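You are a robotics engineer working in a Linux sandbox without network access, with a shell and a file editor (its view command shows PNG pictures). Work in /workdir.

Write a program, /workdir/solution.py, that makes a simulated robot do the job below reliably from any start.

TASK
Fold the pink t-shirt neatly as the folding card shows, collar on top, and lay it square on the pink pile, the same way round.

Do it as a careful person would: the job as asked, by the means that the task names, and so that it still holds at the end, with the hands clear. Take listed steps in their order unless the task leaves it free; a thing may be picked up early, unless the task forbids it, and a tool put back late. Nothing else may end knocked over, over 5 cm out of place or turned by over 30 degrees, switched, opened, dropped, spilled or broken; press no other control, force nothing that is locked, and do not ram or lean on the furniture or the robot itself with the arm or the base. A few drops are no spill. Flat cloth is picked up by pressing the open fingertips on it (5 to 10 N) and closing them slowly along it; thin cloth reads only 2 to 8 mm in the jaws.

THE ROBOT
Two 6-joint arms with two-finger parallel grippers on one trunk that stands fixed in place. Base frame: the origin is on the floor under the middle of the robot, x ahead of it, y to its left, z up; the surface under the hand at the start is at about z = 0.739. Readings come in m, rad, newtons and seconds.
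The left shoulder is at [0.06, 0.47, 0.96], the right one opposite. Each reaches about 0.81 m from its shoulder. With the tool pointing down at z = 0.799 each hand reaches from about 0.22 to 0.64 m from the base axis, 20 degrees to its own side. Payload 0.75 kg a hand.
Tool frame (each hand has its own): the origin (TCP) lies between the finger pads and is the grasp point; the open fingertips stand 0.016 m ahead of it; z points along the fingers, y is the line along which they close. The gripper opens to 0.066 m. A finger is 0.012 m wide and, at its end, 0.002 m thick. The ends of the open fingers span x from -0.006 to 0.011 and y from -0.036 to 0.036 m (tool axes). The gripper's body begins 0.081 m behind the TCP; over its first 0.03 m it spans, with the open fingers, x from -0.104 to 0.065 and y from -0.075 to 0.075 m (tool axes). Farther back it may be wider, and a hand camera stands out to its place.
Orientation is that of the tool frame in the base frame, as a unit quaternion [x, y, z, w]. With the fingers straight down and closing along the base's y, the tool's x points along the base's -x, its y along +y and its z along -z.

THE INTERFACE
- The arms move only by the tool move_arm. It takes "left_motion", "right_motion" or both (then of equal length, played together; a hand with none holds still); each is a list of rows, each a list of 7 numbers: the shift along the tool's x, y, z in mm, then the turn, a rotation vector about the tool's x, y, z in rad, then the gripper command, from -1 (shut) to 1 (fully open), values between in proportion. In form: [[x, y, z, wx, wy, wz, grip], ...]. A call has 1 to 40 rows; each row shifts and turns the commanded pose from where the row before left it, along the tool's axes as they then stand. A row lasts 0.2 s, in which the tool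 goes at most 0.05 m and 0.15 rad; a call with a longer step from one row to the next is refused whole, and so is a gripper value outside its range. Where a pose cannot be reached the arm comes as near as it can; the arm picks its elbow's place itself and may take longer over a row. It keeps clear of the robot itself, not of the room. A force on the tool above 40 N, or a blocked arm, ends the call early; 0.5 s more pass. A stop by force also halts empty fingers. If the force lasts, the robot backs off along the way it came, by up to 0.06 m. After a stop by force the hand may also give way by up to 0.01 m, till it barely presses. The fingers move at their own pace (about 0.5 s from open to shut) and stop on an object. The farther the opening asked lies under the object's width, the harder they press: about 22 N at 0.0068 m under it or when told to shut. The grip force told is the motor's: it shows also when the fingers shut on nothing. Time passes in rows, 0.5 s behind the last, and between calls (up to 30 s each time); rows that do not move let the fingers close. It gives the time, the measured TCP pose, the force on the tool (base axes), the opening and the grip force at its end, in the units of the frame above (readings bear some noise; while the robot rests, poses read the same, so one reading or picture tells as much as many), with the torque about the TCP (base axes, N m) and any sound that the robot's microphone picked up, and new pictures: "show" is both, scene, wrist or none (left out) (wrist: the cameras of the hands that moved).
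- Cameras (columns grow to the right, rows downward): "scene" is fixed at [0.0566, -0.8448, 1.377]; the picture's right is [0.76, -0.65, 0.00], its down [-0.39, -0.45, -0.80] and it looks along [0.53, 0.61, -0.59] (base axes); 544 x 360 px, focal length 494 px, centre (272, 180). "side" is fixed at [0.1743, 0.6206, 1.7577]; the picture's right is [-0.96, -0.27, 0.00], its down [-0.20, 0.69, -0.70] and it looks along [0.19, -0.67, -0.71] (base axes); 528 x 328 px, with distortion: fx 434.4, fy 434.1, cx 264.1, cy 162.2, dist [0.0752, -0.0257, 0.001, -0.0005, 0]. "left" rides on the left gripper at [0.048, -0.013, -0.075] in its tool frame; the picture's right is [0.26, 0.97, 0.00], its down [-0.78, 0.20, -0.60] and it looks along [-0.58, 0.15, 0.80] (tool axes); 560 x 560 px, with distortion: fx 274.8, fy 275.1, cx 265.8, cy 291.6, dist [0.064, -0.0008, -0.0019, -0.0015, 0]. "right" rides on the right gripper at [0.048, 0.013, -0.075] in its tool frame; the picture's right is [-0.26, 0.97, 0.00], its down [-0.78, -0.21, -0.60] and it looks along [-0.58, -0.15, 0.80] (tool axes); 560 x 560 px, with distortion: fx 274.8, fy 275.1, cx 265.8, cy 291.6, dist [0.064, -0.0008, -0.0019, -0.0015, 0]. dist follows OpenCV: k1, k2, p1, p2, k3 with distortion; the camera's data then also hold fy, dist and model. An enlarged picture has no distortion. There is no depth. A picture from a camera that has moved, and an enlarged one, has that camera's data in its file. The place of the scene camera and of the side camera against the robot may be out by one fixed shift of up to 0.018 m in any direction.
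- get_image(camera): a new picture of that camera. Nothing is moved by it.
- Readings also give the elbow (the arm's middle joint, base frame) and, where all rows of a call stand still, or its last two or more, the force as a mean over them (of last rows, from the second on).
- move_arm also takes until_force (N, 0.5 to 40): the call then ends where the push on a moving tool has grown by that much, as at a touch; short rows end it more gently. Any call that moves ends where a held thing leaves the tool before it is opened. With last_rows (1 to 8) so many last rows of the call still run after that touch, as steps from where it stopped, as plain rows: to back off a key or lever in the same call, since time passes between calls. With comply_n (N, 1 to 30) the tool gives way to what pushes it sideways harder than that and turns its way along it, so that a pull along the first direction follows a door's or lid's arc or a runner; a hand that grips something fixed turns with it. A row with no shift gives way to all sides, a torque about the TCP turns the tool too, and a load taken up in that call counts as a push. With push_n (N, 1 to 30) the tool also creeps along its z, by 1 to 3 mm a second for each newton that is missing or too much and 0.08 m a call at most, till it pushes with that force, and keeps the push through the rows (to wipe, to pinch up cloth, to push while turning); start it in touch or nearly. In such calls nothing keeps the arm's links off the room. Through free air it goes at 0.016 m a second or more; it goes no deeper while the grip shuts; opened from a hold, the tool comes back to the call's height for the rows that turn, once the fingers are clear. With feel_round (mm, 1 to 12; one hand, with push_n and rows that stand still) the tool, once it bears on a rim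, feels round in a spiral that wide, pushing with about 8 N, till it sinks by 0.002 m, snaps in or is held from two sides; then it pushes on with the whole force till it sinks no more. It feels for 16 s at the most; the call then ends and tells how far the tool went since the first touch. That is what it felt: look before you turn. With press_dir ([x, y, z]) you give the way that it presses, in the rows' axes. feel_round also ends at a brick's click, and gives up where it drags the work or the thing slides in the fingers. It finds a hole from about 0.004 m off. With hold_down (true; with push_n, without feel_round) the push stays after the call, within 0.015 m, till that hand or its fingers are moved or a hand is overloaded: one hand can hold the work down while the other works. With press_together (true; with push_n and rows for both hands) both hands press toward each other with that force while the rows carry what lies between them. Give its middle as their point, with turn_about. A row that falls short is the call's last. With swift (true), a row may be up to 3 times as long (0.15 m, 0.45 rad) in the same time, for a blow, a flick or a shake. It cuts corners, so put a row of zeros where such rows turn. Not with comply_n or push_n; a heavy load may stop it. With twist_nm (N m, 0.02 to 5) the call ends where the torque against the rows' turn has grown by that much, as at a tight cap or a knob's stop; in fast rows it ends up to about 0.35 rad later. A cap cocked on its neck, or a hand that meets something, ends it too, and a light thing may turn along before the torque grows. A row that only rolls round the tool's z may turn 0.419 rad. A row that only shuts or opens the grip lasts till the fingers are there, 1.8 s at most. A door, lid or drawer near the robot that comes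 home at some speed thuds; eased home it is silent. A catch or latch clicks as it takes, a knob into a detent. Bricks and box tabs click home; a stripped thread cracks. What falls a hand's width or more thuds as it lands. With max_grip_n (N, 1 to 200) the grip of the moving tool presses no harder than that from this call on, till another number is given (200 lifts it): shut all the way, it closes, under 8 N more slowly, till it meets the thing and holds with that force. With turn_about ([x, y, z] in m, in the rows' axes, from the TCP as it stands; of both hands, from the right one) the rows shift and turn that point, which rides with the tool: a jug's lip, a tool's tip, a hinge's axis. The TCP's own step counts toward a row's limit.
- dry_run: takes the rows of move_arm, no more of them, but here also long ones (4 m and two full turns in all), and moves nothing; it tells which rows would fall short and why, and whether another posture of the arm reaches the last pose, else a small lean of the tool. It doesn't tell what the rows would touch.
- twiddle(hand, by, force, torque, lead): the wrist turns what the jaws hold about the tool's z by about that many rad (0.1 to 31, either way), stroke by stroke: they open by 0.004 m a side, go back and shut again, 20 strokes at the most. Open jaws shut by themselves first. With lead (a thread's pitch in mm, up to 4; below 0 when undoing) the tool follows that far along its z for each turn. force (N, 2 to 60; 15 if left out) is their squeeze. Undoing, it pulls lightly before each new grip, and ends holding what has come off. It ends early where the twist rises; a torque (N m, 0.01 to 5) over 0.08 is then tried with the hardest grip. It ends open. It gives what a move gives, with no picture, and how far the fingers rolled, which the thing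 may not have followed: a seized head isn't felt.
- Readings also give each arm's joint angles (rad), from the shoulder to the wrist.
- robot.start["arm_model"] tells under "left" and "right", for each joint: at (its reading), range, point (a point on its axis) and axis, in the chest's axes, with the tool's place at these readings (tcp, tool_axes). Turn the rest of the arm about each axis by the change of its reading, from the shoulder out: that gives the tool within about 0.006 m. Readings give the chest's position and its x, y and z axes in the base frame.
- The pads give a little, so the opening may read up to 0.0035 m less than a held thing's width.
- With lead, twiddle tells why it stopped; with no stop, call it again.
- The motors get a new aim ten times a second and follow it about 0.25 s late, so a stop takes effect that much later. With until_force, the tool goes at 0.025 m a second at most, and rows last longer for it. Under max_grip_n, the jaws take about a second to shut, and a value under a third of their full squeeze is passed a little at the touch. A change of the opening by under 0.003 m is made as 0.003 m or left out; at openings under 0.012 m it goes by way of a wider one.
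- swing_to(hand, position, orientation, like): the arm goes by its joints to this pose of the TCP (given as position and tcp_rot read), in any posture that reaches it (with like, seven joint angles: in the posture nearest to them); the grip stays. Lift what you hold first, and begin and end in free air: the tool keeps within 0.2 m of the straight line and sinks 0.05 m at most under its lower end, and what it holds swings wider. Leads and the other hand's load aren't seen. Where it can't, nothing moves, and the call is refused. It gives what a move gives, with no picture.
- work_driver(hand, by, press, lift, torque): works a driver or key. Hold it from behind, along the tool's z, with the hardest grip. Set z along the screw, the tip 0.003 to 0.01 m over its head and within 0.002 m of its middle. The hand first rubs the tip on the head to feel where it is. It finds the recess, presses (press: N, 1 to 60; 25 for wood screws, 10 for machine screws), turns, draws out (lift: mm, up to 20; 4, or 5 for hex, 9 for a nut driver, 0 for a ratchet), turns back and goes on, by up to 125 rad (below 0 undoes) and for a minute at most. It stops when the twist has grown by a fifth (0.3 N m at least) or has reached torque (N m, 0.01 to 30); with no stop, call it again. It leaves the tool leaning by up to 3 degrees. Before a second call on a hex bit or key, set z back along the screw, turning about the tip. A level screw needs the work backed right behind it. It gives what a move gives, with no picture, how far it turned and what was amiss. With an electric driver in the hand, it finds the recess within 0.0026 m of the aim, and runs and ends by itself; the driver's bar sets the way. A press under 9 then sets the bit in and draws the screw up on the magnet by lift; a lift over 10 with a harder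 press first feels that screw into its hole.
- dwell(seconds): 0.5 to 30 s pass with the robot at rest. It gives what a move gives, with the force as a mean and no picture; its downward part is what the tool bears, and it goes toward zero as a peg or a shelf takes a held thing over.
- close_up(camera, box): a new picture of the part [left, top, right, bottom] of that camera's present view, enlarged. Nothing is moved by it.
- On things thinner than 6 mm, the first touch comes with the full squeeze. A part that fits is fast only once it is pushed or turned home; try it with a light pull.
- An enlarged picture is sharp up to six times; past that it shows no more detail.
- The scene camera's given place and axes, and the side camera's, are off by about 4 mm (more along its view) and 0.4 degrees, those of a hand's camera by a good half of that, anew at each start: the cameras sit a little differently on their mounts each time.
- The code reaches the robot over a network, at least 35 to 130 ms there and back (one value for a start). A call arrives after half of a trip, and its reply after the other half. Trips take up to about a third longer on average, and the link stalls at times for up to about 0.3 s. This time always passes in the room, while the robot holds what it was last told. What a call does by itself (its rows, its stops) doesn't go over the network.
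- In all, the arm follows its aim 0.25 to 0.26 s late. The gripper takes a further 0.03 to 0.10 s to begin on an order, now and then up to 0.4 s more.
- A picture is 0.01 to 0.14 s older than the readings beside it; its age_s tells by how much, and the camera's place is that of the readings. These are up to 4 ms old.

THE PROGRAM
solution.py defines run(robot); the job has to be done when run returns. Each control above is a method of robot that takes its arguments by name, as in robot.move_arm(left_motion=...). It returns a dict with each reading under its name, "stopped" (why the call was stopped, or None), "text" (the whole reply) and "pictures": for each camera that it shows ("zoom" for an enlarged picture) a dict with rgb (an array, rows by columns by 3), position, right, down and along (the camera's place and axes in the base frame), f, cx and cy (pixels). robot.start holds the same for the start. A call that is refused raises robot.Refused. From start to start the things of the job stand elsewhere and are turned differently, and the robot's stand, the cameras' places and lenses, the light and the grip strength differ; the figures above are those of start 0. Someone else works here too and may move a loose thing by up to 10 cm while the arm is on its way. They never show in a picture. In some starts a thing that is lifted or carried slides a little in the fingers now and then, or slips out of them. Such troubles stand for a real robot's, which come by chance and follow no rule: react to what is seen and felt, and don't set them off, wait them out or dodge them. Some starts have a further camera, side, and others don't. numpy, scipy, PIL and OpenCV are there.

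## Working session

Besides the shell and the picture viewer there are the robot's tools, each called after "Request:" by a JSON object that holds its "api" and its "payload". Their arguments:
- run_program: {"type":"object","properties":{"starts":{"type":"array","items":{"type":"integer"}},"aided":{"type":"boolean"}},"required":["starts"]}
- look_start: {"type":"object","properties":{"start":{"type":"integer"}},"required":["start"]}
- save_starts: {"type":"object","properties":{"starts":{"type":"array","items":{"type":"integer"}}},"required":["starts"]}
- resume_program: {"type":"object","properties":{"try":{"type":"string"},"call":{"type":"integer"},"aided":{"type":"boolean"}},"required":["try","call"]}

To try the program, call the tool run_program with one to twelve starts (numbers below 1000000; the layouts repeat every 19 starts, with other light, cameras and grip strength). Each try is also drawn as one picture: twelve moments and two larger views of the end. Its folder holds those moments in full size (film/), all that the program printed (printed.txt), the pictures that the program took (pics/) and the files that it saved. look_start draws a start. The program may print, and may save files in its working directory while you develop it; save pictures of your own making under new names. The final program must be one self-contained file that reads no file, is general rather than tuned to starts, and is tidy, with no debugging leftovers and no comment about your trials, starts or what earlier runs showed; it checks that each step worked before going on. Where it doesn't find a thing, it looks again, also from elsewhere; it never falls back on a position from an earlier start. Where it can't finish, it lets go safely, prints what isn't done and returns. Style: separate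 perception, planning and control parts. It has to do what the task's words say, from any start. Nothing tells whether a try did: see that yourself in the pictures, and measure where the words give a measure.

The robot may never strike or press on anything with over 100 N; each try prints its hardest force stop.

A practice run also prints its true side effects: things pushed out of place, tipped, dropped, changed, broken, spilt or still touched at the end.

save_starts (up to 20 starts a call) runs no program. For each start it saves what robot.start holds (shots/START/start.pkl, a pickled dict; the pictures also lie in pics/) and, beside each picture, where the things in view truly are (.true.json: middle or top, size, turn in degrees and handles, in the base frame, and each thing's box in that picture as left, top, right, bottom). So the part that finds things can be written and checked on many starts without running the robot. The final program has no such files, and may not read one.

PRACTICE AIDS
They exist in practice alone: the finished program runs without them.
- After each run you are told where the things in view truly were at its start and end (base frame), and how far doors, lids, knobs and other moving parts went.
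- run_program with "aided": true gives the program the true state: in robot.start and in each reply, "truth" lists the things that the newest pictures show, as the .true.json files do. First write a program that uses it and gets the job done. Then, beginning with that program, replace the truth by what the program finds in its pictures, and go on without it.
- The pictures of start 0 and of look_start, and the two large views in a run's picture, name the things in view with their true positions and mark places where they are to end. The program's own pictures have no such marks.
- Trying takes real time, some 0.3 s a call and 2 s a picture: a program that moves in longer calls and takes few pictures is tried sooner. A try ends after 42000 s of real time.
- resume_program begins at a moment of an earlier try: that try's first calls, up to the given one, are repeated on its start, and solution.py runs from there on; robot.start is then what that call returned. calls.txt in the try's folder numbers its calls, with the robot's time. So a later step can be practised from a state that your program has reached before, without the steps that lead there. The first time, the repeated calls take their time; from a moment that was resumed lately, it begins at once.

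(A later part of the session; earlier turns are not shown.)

View /tmp/m.png

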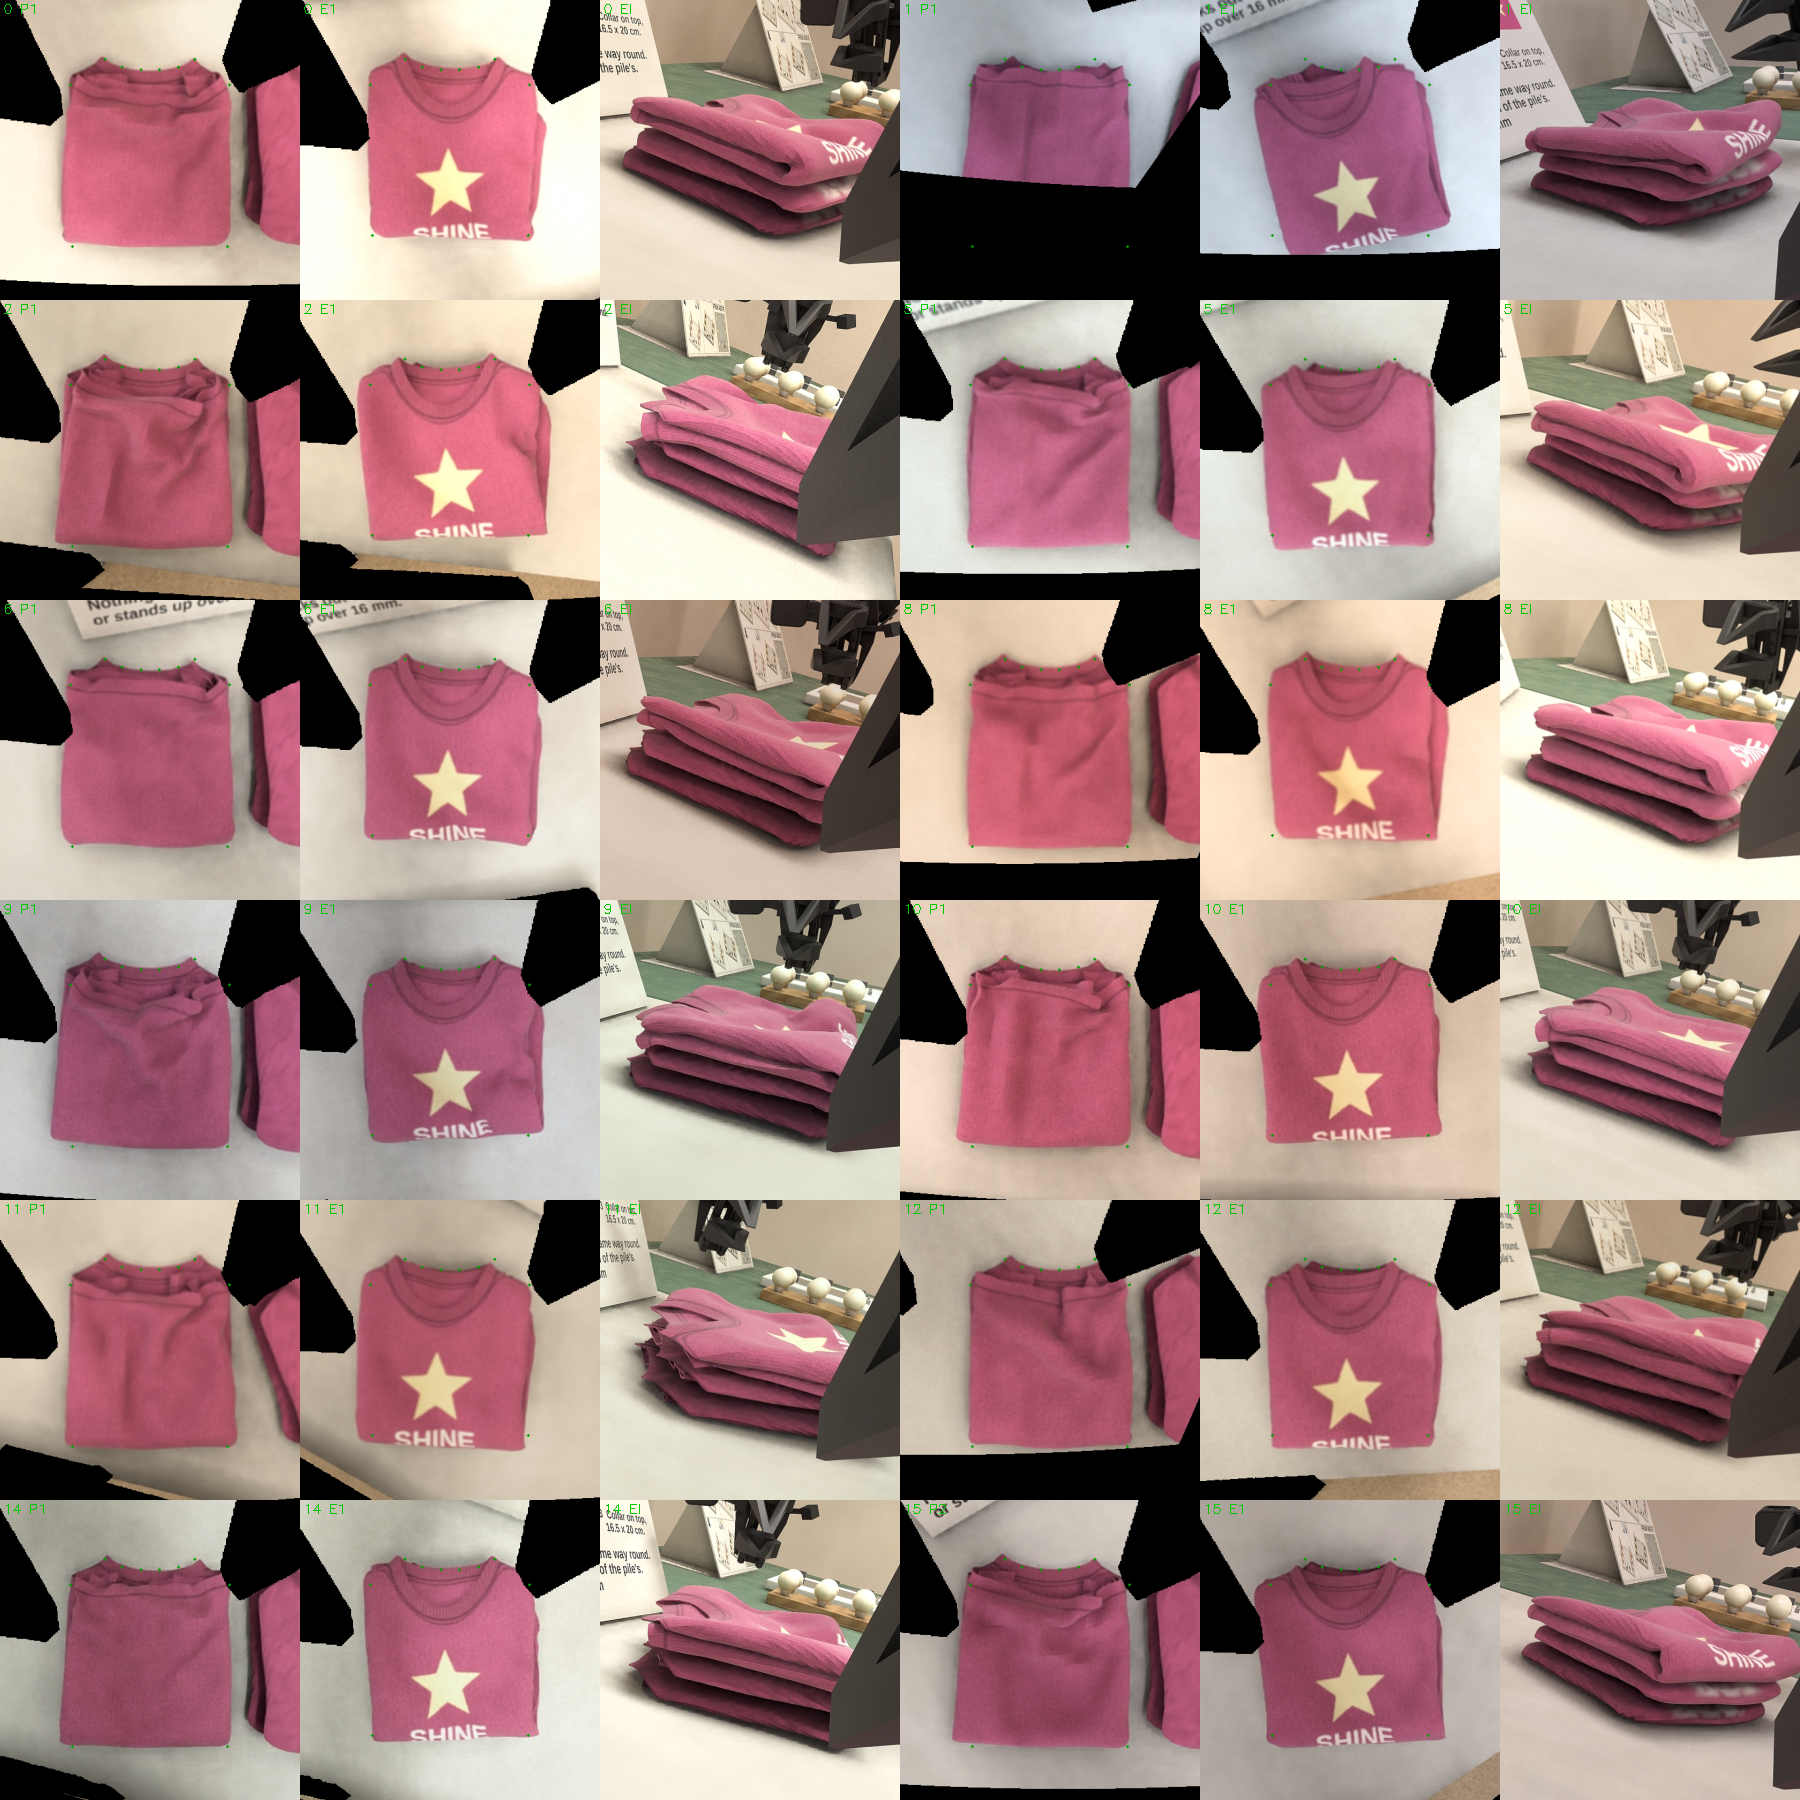

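```bash
cd /workdir && ls && ls dev && wc -l dev/src/*.py && cat dev/build.sh && cat dev/src/c_planning.py
```

```text
__pycache__
dev
pics
runs
shots
solution.py
start0
build.sh
cal.pkl
cal.py
caltest.py
cards.pkl
cards.py
common8.py
devlog.py
e1.py
e2.py
e3.py
e4.py
e5.py
e6.py
e7.py
e8.py
e9.py
fake.py
fake_hooks.py
geo.py
hooks.py
kin.py
lib0.py
m.py
mm.py
mont.py
pile0.py
pile1.py
ptrack.py
queue.txt
resume.py
sol.py
sol_v11.py
src
src_v11
src_v8
state.py
state_0.pkl
state_11.pkl
state_6.pkl
state_8.pkl
sub.py
surv.py
  226 dev/src/a_geometry.py
  335 dev/src/b_perception.py
  162 dev/src/c_planning.py
  150 dev/src/d_control.py
  347 dev/src/e_task.py
 1220 total
#!/bin/bash
cd /workdir; if [ $# -gt 0 ]; then cat dev/src/*.py dev/devlog.py "$@" > solution.py; else cat dev/src/*.py > solution.py; fi
cat dev/src/*.py > dev/sol.py; python3 -m py_compile solution.py; date


# ----------------------------------------------------------------------------------------------
# Planning
# ----------------------------------------------------------------------------------------------

# Left hand's place and yaw in degrees, and the spot of the shirt that it points at; mirrored for the right.
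SURVEY = [((0.30, 0.16, 1.05), -20, (0.22, 0.00)), ((0.42, 0.20, 1.02), 25, (0.25, 0.05)),
          ((0.30, 0.26, 0.95), -60, (0.20, 0.05)), ((0.27, 0.14, 0.93), -10, (0.10, 0.05)),
          ((0.44, 0.24, 0.92), -85, (0.28, 0.10)), ((0.40, 0.14, 0.93), -20, (0.33, 0.03))]
ACROSS = 0.06  # how far past the robot's middle an upright hand reaches with ease
HEM_LINE = 0.287  # how far ahead the hem has to lie to be pinched from the robot's side
NOSE = 0.08  # room on the table that the gripper's body needs ahead of the fingers, by the sloping card
TOWING = np.radians(55)  # how far a side is swung up while the shirt is towed by it


def aimed(place, yaw, target):
    """The fingertips at a place, pointing at a target."""
    sight = unit(target - place)
    return Pose(np.array(place, float), tool_axes(yaw, min(np.arccos(-sight[2]), 0.8), bearing(sight)))


def survey_poses(shirt):
    offset = np.clip((shirt.to_base(0.2, 0) - [0.44, 0, 0]) * [0.7, 0.5, 0], [-0.01, -0.06, 0], 0.06)
    return [{name: aimed(place * np.array([1, SIDE[name], 1]) + offset, np.radians(yaw) * SIDE[name],
                         shirt.to_base(u, v * SIDE[name])) for name in HANDS}
            for place, yaw, (u, v) in SURVEY]


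def overview_poses(middle):
    """Both hands over the work, with their cameras looking inward."""
    above = np.array([min(middle.origin[0], 0.46), np.clip(middle.origin[1], -0.02, 0.04),
                      middle.origin[2] + 0.27])
    return {name: aimed(above + [0, 0.16 * SIDE[name], 0], -1.75 * SIDE[name],
                        middle.to_base(0, 0.07 * SIDE[name])) for name in HANDS}


def plan_view_pose(name, frame):
    """One hand with its camera straight over a folded shirt."""
    level = Frame(frame.origin, np.clip(wrap(frame.yaw), -0.6, 0.6))
    return aimed(level.to_base(0.035, 0, 0.235), level.yaw - 0.26 * SIDE[name], level.to_base(-0.065, 0))


def rest_pose(name, table):
    return Pose(np.array([0.33, 0.2 * SIDE[name], table + 0.27]), FINGERS_DOWN)


def jaw_yaw(across, near=0.0):
    """The yaw nearest to another at which the fingers close along a direction."""
    return near + wrap(2 * (bearing(across) - np.pi / 2 - near)) / 2


class Pinch:
    """One hand's way to pinch up an edge of a garment.

    The outer fingertip lands on the table just beyond the edge and the inner one on the cloth; the
    tool is tilted so that both touch. The inner one then stays while the outer one scoops the edge
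    up. edge and outward are given in the garment's frame.
    """

    GAP = 0.009

    def __init__(self, edge, outward, bite, thickness, yaw=0.0, lean=0.0):
        self.edge, self.outward, self.yaw, self.lean = np.array(edge), unit(outward), yaw, lean
        self.span, self.thickness = bite + self.GAP, thickness
        self.opening, self.tilt = np.hypot(thickness, self.span), np.arctan2(thickness, self.span)
        self.held = self.edge - bite * self.outward

    def pose(self, model, frame, height=0.0):
        """The open fingertips' pose on the cloth, or over it."""
        outward = frame.direction(*self.outward)
        across = UP * np.sin(self.tilt) - outward * np.cos(self.tilt)
        place = frame.to_base(*self.edge, height) + outward * self.GAP + across * self.opening / 2
        axes = tool_axes(jaw_yaw(outward, self.yaw), self.tilt, bearing(-outward))
        return model.leaned(Pose(place, axes @ turn([0, self.lean, 0])))

    def stroke(self, frame):
        """How the hand moves while it shuts."""
        return -(self.span / 2 - 0.003) * frame.direction(*self.outward) - UP * self.thickness / 2


def side_pinches(near):
    """The near hand takes the cuff; the other reaches across for the side seam by the hem."""
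    side, far = SIDE[near], HANDS[near == "left"]
    return {near: Pinch((0.284, 0.228 * side), (-0.52, 0.85 * side), 0.016, 0.002),
            far: Pinch((0.025, 0.1505 * side), (0, side), 0.020, 0.0015)}


def hem_pinches():
    return {name: Pinch((0, 0.066 * side), (-0.94, 0.34 * side), 0.022, 0.005, side * np.pi / 2, 0.26)
            for name, side in SIDE.items()}


def packet_pinch(side, deeper=0.0):
    return Pinch((0.006, FOLD * side), (0, side), 0.026 + deeper, 0.010 + deeper / 2)


def towed(shirt, y):
    """Where a sideways pull that brings the hem to y leaves the shirt.

    Limp cloth follows only a little turn and forward shift for each length that it is pulled.
    """
    way = abs(y - shirt.origin[1])
    yaw = shirt.yaw - np.clip(shirt.yaw, -2 * way, 2 * way)
    x = shirt.origin[0] + np.clip(HEM_LINE - shirt.origin[0], -0.1 * way, 0.15 * way)
    return Frame(np.array([x, y, shirt.origin[2]]), yaw)


def side_arc(shirt, held, phase):
    """Where a held spot of a side goes as that side swings over by an angle, never taut."""
    u, v = held
    hinge = FOLD + np.interp(u, [0, MIDDLE], [0.004, 0.011])  # the bend takes up some cloth
    radius = abs(v) - hinge
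    return shirt.to_base(u, np.sign(v) * (hinge + radius * np.cos(phase)),
                         0.011 + 0.003 * phase + 0.72 * radius * np.sin(phase))


def side_swing(start, shirt, held, axes, phases):
    """Fingertip poses from where a hand is, along a side's arc, to new tool axes."""
    off, end = start.p - side_arc(shirt, held, phases[0]), Pose(start.p, axes)
    return [Pose(side_arc(shirt, held, phase) + off * max(0, 1 - 2 * t), between(start, end, t).R)
            for phase, t in zip(phases, np.linspace(0, 1, len(phases)))][1:]


def beside(pile, side, model, table, nearest, farthest):
    """Where the packet lies, face down, to be turned over onto the pile like a page.

    It is as nearly parallel to the pile as the table's edge, the card and the arm's reach allow.
    """
    def cost(place):
        depth = place.to_base(*np.vstack([PACKET, (NOSE, 0.16 * side)]).T)[:, 0]
        stretch = model.stretch(Pose(place.to_base(0, FOLD * side), FINGERS_DOWN)) - 0.027
        return 20 * max(nearest - depth.min(), depth.max() - farthest, stretch, 0) + abs(place.yaw - pile.yaw)

    foot = Frame(np.r_[pile.origin[:2], table], pile.yaw)
    return min((foot.moved(0, 0, off).moved(0, side * (0.196 + 0.07 * abs(off)))
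                for off in np.linspace(-0.8, 0.8, 81)), key=cost)


def page_turn(start, pinch, packet, pile, farthest):
    """Fingertip poses that stand the packet up against the pile and draw it over on top.

    Its lower edge never hangs free, or the side would drop open. The fingers roll over with it, as
    far as the card lets the gripper, so that its two halves stay in line.
    """
    def axes(frame, lean):
        return (turn(frame.direction(side, 0) * (pinch.tilt + lean))
                @ turn(UP * (frame.yaw - packet.yaw)) @ start.R)

    u, side = pinch.edge[0], pinch.outward[1]
    lean = max((lean for lean in np.linspace(0.5, 1.15, 14)
                if pile.to_base(NOSE, -side * (FOLD + 0.12 * np.sin(lean)))[0] < farthest), default=0.5)
    end = pile.moved(u + 0.04 * side * (packet.yaw - pile.yaw), -pinch.held[1] - 0.024 * side)
    return through([start,
                    Pose(packet.to_base(u, 0.04 * side, 0.05), start.R),
                    Pose(packet.to_base(u, -0.03 * side, 0.112), axes(packet, -0.2)),
                    Pose(packet.to_base(u, -0.10 * side, 0.128), axes(packet, 0.2)),
                    Pose(end.to_base(0, 0.095 * side, 0.096), axes(pile, 0.65 * lean)),
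                    Pose(end.to_base(0, 0.025 * side, 0.046), axes(pile, lean)),
                    Pose(end.to_base(0, 0, 0.016), axes(pile, lean))], 0.022)
```

```bash
cd /workdir && cat dev/src/e_task.py
```

```text
# ----------------------------------------------------------------------------------------------
# The job
# ----------------------------------------------------------------------------------------------

class Job:
    """The steps of the card. shirt is the garment's frame, and outline its present shape in it."""

    ATTEMPTS = 3
    TRAVEL = 0.045  # step of a move through free air

    def __init__(self, robot):
        self.rig = Rig(robot)
        self.hands, self.models = self.rig.hands, self.rig.models
        self.shirt, self.outline, self.edge_height = None, PATTERN, CLOTH
        self.pile, self.table, self.nearest, self.farthest = None, NOMINAL_TABLE, None, None

    def steps(self):
        return [("find the shirt", self.survey),
                ("find the pile", self.find_pile),
                ("fold the first side in", lambda: self.fold_side(self.pile_hand)),
                ("fold the second side in", lambda: self.fold_side(self.free_hand)),
                ("fold the hem up", self.fold_hem),
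                ("lay the shirt on the pile, collar on top", self.lay_on_pile),
                ("have it neat and square with the pile", self.inspect)]

    @property
    def pile_hand(self):
        return "left" if self.pile.origin[1] > 0 else "right"

    @property
    def free_hand(self):
        return HANDS[self.pile_hand == "left"]

    # Looking

    def look_from(self, poses):
        self.rig.glide(poses, dict.fromkeys(poses, FULL_OPENING), self.TRAVEL)
        return self.rig.look(*poses)

    def survey(self):
        """Find the spread shirt, and calibrate the arms and cameras on it."""
        views = self.rig.views(self.rig.robot.start)
        ahead = Frame(np.array([HEM_LINE, 0, self.table]), 0.0)
        for _ in range(self.ATTEMPTS):
            for poses in survey_poses(find_flat_shirt(views, self.table) or ahead):
                views += self.look_from(poses)
            guess = find_flat_shirt(views, self.table)
            if guess:
                self.shirt, share = self.rig.calibration.fit(views, guess)
                for hand in self.hands.values():
                    hand.aim = hand.tip
                if share > 0.75:
                    self.table = self.shirt.origin[2]
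                    return
            views = self.look_from({name: rest_pose(name, self.table) for name in HANDS})
        raise Trouble("no spread shirt is in view")

    def find_pile(self):
        views = [view for view in self.rig.views(self.rig.robot.start) if view.camera not in HANDS]
        for name, y in (("right", -0.40), ("right", -0.55), ("left", 0.40)):
            for x in (0.27, 0.45):
                views += self.look_from({name: aimed(np.array([0.36, y, self.table + 0.34]),
                                                     -0.26 * SIDE[name], np.array([x, y, self.table]))})
            for guess in spot_piles(views, self.shirt):
                if self.look_at_pile(guess):
                    lying = np.vstack([self.shirt.to_base(*PATTERN.T), self.pile.to_base(*PILE.T)])
                    self.nearest = max(lying[:, 0].min() - 0.02, 0.19)
                    return
        raise Trouble("no pile is in view")

    def look_at_pile(self, guess):
        """Measure the pile from straight above, following it if it is not where it was thought."""
        name = "left" if guess.origin[1] > 0 else "right"
        for _ in range(self.ATTEMPTS):
            foot = Frame(np.r_[guess.origin[:2], self.table], guess.yaw)
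            view, = self.look_from({name: shifted(plan_view_pose(name, foot), UP * 2 * LAYER)})
            guess = read_pile(view, foot)
            if guess is None:
                return False
            if np.linalg.norm(foot.to_local(guess.origin)) < 0.025:
                self.pile, self.farthest = guess, room_behind(view, guess, self.table)
                return True
        return False

    def look_at_shirt(self):
        """Update the shirt's frame; returns how far its edges are off the expected outline."""
        middle = self.shirt.moved(*(self.outline.min(0) + self.outline.max(0)) / 2)
        views = self.look_from(overview_poses(middle))
        self.shirt, _ = refind(views, self.shirt, self.outline, self.edge_height)
        return max(misfit(views, self.shirt, self.outline, self.edge_height, self.pile))

    def check_shape(self):
        if self.look_at_shirt() > 0.04 and self.look_at_shirt() > 0.04:
            raise Trouble("the shirt does not lie as it should")

    # Handling cloth

    def slide(self, spots, goal, yaw=0.0, opening=0.0):
        """Press fingertips on spots of the garment and slide it to a new frame."""
        def poses(t, height):
            frame = Frame(start.origin + t * (goal.origin - start.origin), start.yaw + t * angle)
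            upright = {name: Pose(frame.to_base(*spot, height), tool_axes(yaw + t * angle))
                       for name, spot in spots.items()}
            return {name: self.models[name].leaned(pose) if opening else pose
                    for name, pose in upright.items()}

        start, angle = self.shirt, wrap(goal.yaw - self.shirt.yaw)
        self.rig.glide(poses(0, 0.06), dict.fromkeys(spots, opening), self.TRAVEL)
        self.rig.glide(poses(0, self.edge_height), step=0.016)
        legs = int(np.linalg.norm(goal.origin - start.origin) / 0.1) + 1
        for leg in range(1, legs + 1):
            self.rig.press(spots, 7)
            self.rig.glide({name: Pose(np.r_[pose.p[:2], self.hands[name].aim.p[2]], pose.R)
                            for name, pose in poses(leg / legs, 0).items()}, step=0.018, rows=2)
        self.rig.shift(dict.fromkeys(spots, UP * 0.06), step=0.025)
        self.shirt = goal

    def pinch(self, pinches, frames):
        """Press the open fingertips on the cloth and close them slowly along it."""
        def poses(height):
            return {name: pinch.pose(self.models[name], frames[name], height) for name, pinch in pinches.items()}

        openings = {name: pinch.opening for name, pinch in pinches.items()}
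        self.rig.glide(poses(0.024), openings, rows=2)
        self.rig.settle(pinches, 0.003, (1, 1, 0))
        self.rig.glide(poses(0), step=0.012)
        self.rig.press(pinches, 8)
        self.rig.shift({name: pinch.stroke(frames[name]) for name, pinch in pinches.items()},
                       dict.fromkeys(pinches, 0), rows=int(max(openings.values()) / 0.0035))

    def take(self, pinches):
        """Sight an edge from close by and pinch it up; returns the garment's frame as each hand saw it."""
        empty, seen = pinches, dict.fromkeys(pinches, self.shirt)
        for _ in range(self.ATTEMPTS):
            for view in self.look_from({name: pinch.pose(self.models[name], seen[name], 0.045)
                                        for name, pinch in empty.items()}):
                edge = pinches[view.camera].edge
                seen[view.camera], share = fit_outline(
                    [view], seen[view.camera], self.outline, self.edge_height,
                    keep=lambda u, v: np.hypot(u - edge[0], v - edge[1]) < 0.085)
                if share < 0.3:
                    raise Slip("the cloth's edge is not under the fingers")
            self.pinch(empty, seen)
            empty = {name: pinch for name, pinch in pinches.items() if not self.hands[name].holds}
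            if not empty:
                return seen
            self.rig.shift(dict.fromkeys(empty, UP * 0.03))
        raise Slip("the fingers do not catch the cloth")

    def release(self, ways, opening=0.022):
        """Open the hands, draw them off the cloth's edge, each along its own way, and lift them."""
        self.rig.shift({name: 0.25 * way + UP * 0.003 for name, way in ways.items()},
                       dict.fromkeys(ways, opening), rows=2)
        self.rig.follow({name: [shifted(self.hands[name].aim, way * part + UP * lift) for part, lift
                                in [(0.25, 0), (0.5, 0), (0.75, 0), (0.8, 0.025), (0.8, 0.06)]]
                         for name, way in ways.items()})

    def put_back(self, pinches):
        """Lay out flat again whatever is still held, and look afresh."""
        holding = {name: pinch for name, pinch in pinches.items() if self.hands[name].holds}
        empty = [name for name in pinches if name not in holding]
        if empty:
            self.rig.shift(dict.fromkeys(empty, UP * 0.05))
            self.rig.glide({name: rest_pose(name, self.table) for name in empty}, step=self.TRAVEL)
        if holding:
            self.rig.glide({name: pinch.pose(self.models[name], self.shirt, 0.012)
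                            for name, pinch in holding.items()}, step=0.02)
            self.release({name: self.shirt.direction(*0.03 * pinch.outward) for name, pinch in holding.items()})
        self.look_at_shirt()

    def persist(self, pinches, move):
        """Make a move with pinched cloth, starting over if the cloth gets away."""
        for _ in range(self.ATTEMPTS - 1):
            try:
                return move(pinches)
            except Slip:
                self.put_back(pinches)
        return move(pinches)

    # Sides and sleeves in

    def fold_side(self, near):
        self.persist(side_pinches(near), self.swing_side)
        self.outline = clipped(self.outline, (0, SIDE[near]), FOLD)
        self.edge_height += 0.001
        self.check_shape()

    def offer_side(self, far, pinch):
        """Slide the shirt toward the far hand until that reaches the side to be folded."""
        for _ in range(self.ATTEMPTS):
            past = -SIDE[far] * self.shirt.to_base(*pinch.edge)[1]
            if past < ACROSS or self.models[far].strain(pinch.pose(self.models[far], self.shirt)) < 0.002:
                return
            lead = (self.outline[:, 1] * SIDE[far]).max() - 0.025
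            spots = {far: (0.31, SIDE[far] * min(lead, 0.16)),
                     HANDS[far == "left"]: (max(0.05, 0.295 - self.shirt.origin[0]), SIDE[far] * min(lead, 0.08))}
            self.slide(spots, towed(self.shirt, self.shirt.origin[1] + SIDE[far] * (past - ACROSS + 0.005)))
            self.check_shape()

    def swing_side(self, pinches):
        """Lift a side, tow the shirt by it to where the arms can finish, and lay it over."""
        def swing(frames, axes, phases):
            self.rig.follow({name: side_swing(self.hands[name].aim, frames[name], pinches[name].held,
                                              axes[name], phases) for name in pinches})

        near, far = pinches
        side = SIDE[near]
        self.offer_side(far, pinches[far])
        seen = self.take(pinches)
        swing(seen, {name: self.hands[name].aim.R for name in pinches}, np.linspace(0, TOWING, 5))
        goal = towed(self.shirt, side * 0.012)
        taut = goal.moved(0, side * 0.014, side * 0.025)
        axes = {near: tool_axes(goal.yaw + 0.5 * side), far: tool_axes(goal.yaw)}
        self.rig.glide({name: Pose(side_arc(taut, pinch.held, TOWING), axes[name])
                        for name, pinch in pinches.items()}, step=0.022)
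        self.shirt = goal
        swing(dict.fromkeys(pinches, goal), axes, np.linspace(TOWING, np.pi / 2, 4))
        collar, share = fit_outline(self.rig.look(near), goal, self.outline, CLOTH,
                                    keep=lambda u, v: (u > 0.33) & (side * v < 0.06))
        if share > 0.5:
            neck = collar.to_base(NECK, 0)
            self.shirt = Frame(neck, bearing(neck - goal.origin)).moved(-NECK, 0)
        outward = self.shirt.direction(0, side)
        axes = {near: tool_axes(goal.yaw - 0.5 * side), far: tool_axes(goal.yaw, 0.65, bearing(outward))}
        swing(dict.fromkeys(pinches, self.shirt), axes, np.linspace(np.pi / 2, np.pi, 9))
        self.release(dict.fromkeys(pinches, 0.018 * (UP - outward)), 0.018)

    # Hem up to the shoulders

    def fold_hem(self):
        self.persist(hem_pinches(), self.swing_hem)
        self.shirt, self.outline, self.edge_height = self.shirt.moved(MIDDLE, 0), PACKET, 0.008
        self.check_shape()

    def swing_hem(self, pinches):
        def poses(u, height, wide=0.0, yaw=np.pi / 2):
            return {name: Pose(self.shirt.to_base(u, pinch.held[1] + SIDE[name] * wide, height),
                               tool_axes(self.shirt.yaw + SIDE[name] * yaw, pinch.lean,
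                                         self.shirt.yaw - SIDE[name] * np.pi / 2))
                    for name, pinch in pinches.items()}

        for _ in range(self.ATTEMPTS):
            x, y = self.shirt.origin[0], self.shirt.to_base(NECK, 0)[1]
            if x > HEM_LINE - 0.012 and abs(y) < 0.045:
                break
            self.slide({"left": (max(0.06, 0.3 - x), 0.0), "right": (0.35, 0.0)},
                       Frame(np.array([max(x, HEM_LINE + 0.003), 0, self.table]), 0.0))
            self.check_shape()
        self.rig.glide(poses(0.08, 0.16, 0.07, 0.0), step=self.TRAVEL)
        self.rig.glide(poses(0.03, 0.10, 0.05, 1.2), step=self.TRAVEL)
        self.take(pinches)
        self.rig.glide(poses(0.04, 0.17), step=0.022)
        self.rig.glide(poses(0.15, 0.15), step=0.025)
        views = self.rig.look(*HANDS)
        spine = Chart(self.shirt, (0.15, 0.45), (-0.04, 0.04), 0.002)
        neck = spine.u[np.cumsum(spine.cloth(views, CLOTH).mean(1)).argmax()]
        self.shirt, _ = fit_outline(views, self.shirt.moved(neck - NECK, 0), self.outline, CLOTH,
                                    keep=lambda u, v: u > 0.29)
        self.rig.follow({name: [shifted(between(self.hands[name].aim, end, t), UP * 0.1 * t * (1 - t))
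                                for t in np.linspace(0, 1, 10)[1:]]
                         for name, end in poses(0.372, 0.016, 0.003, 1.75).items()})
        self.release(dict.fromkeys(pinches, self.shirt.direction(0.036, 0) + UP * 0.02), 0.025)
        self.rig.glide({name: Pose(np.array([0.42, 0.16 * side, self.table + 0.21]), tool_axes(0.6 * side))
                        for name, side in SIDE.items()}, step=self.TRAVEL)

    # Collar on top, square on the pile

    def lay_on_pile(self):
        self.persist({self.pile_hand: packet_pinch(SIDE[self.free_hand])}, lambda _: self.turn_over())

    def bring_beside_pile(self):
        name, side = self.pile_hand, SIDE[self.free_hand]
        for attempt in range(self.ATTEMPTS + 1):
            if not self.look_at_pile(self.pile):
                self.find_pile()
            goal = beside(self.pile, side, self.models[name], self.table, self.nearest, self.farthest)
            slack = 1 + attempt / 2
            if (np.linalg.norm(self.shirt.origin - goal.origin) < 0.011 * slack
                    and abs(self.shirt.yaw - goal.yaw) < 0.05 * slack):
                return
            self.rig.glide({name: Pose(self.shirt.to_base(-0.04, 0, 0.2), FINGERS_DOWN)}, step=self.TRAVEL)
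            self.slide({name: (-0.015, -0.01 * side)}, goal,
                       bearing(self.shirt.origin - self.models[name].shoulder), 0.064)
            views = self.look_from({name: plan_view_pose(name, self.shirt)})
            self.shirt, _ = refind(views, self.shirt, PACKET, self.edge_height)
        raise Trouble("the folded shirt does not come to lie beside the pile")

    def take_packet(self):
        """Pinch all layers of the folded shirt at the side away from the pile."""
        name, side = self.pile_hand, SIDE[self.free_hand]
        for deeper, enough in ((0, 0.0048), (0.006, 0.004), (0.012, 0.003)):
            pinch = packet_pinch(side, deeper)
            self.rig.glide({name: pinch.pose(self.models[name], self.shirt, 0.05)}, step=self.TRAVEL)
            self.pinch({name: pinch}, {name: self.shirt})
            if self.hands[name].read_opening > enough:
                return pinch
            self.release({name: self.shirt.direction(0, 0.03 * side)}, 0.03)
        raise Slip("the fingers do not catch the cloth")

    def turn_over(self):
        name = self.pile_hand
        self.rig.glide({self.free_hand: rest_pose(self.free_hand, self.table)}, step=self.TRAVEL)
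        self.bring_beside_pile()
        pinch = self.take_packet()
        self.rig.follow({name: page_turn(self.hands[name].aim, pinch, self.shirt, self.pile, self.farthest)})
        self.release({name: self.pile.direction(0, 0.05 * SIDE[name]) + UP * 0.016}, 0.03)

    def inspect(self):
        view, = self.look_from({self.pile_hand: plan_view_pose(self.pile_hand, self.pile)})
        star = find_star(view, self.pile, LAYER)
        if star is None:
            raise Trouble("the shirt's front does not show on the pile")
        off = np.abs(self.pile.to_local(star.to_base(-STAR, 0))).max()
        sticks_out, _ = misfit([view], self.pile, PACKET, self.edge_height)
        if max(off, sticks_out) > 0.025:
            raise Trouble(f"the shirt is {1000 * max(off, sticks_out):.0f} mm off the pile's edges")

    def clear_away(self):
        """Set down what is held, and bring both hands clear of the work."""
        holding = [name for name, hand in self.hands.items() if hand.holds]
        for name in holding:
            place = self.hands[name].aim.p
            over_pile = np.abs(self.pile.to_local(place)).max() < 0.13
            floor = self.pile.origin[2] if over_pile else self.table
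            with suppress(Trouble):
                self.rig.shift({name: UP * min(floor + 0.03 - place[2], 0)}, step=0.02)
                self.release({name: np.zeros(3)})
        with suppress(Trouble):
            self.rig.shift({name: UP * max(self.table + 0.2 - hand.aim.p[2], 0)
                            for name, hand in self.hands.items()})
            self.rig.glide({name: rest_pose(name, self.table) for name in HANDS},
                           dict.fromkeys(HANDS, FULL_OPENING), self.TRAVEL)


def run(robot):
    job = Job(robot)
    steps = job.steps()
    try:
        while steps:
            steps[0][1]()
            steps.pop(0)
        print("Done: the shirt is folded and lies square on the pile.")
    except (Trouble, robot.Refused) as trouble:
        print(f"Not done: {'; '.join(name for name, _ in steps)}. Reason: {trouble}.")
    job.clear_away()
```

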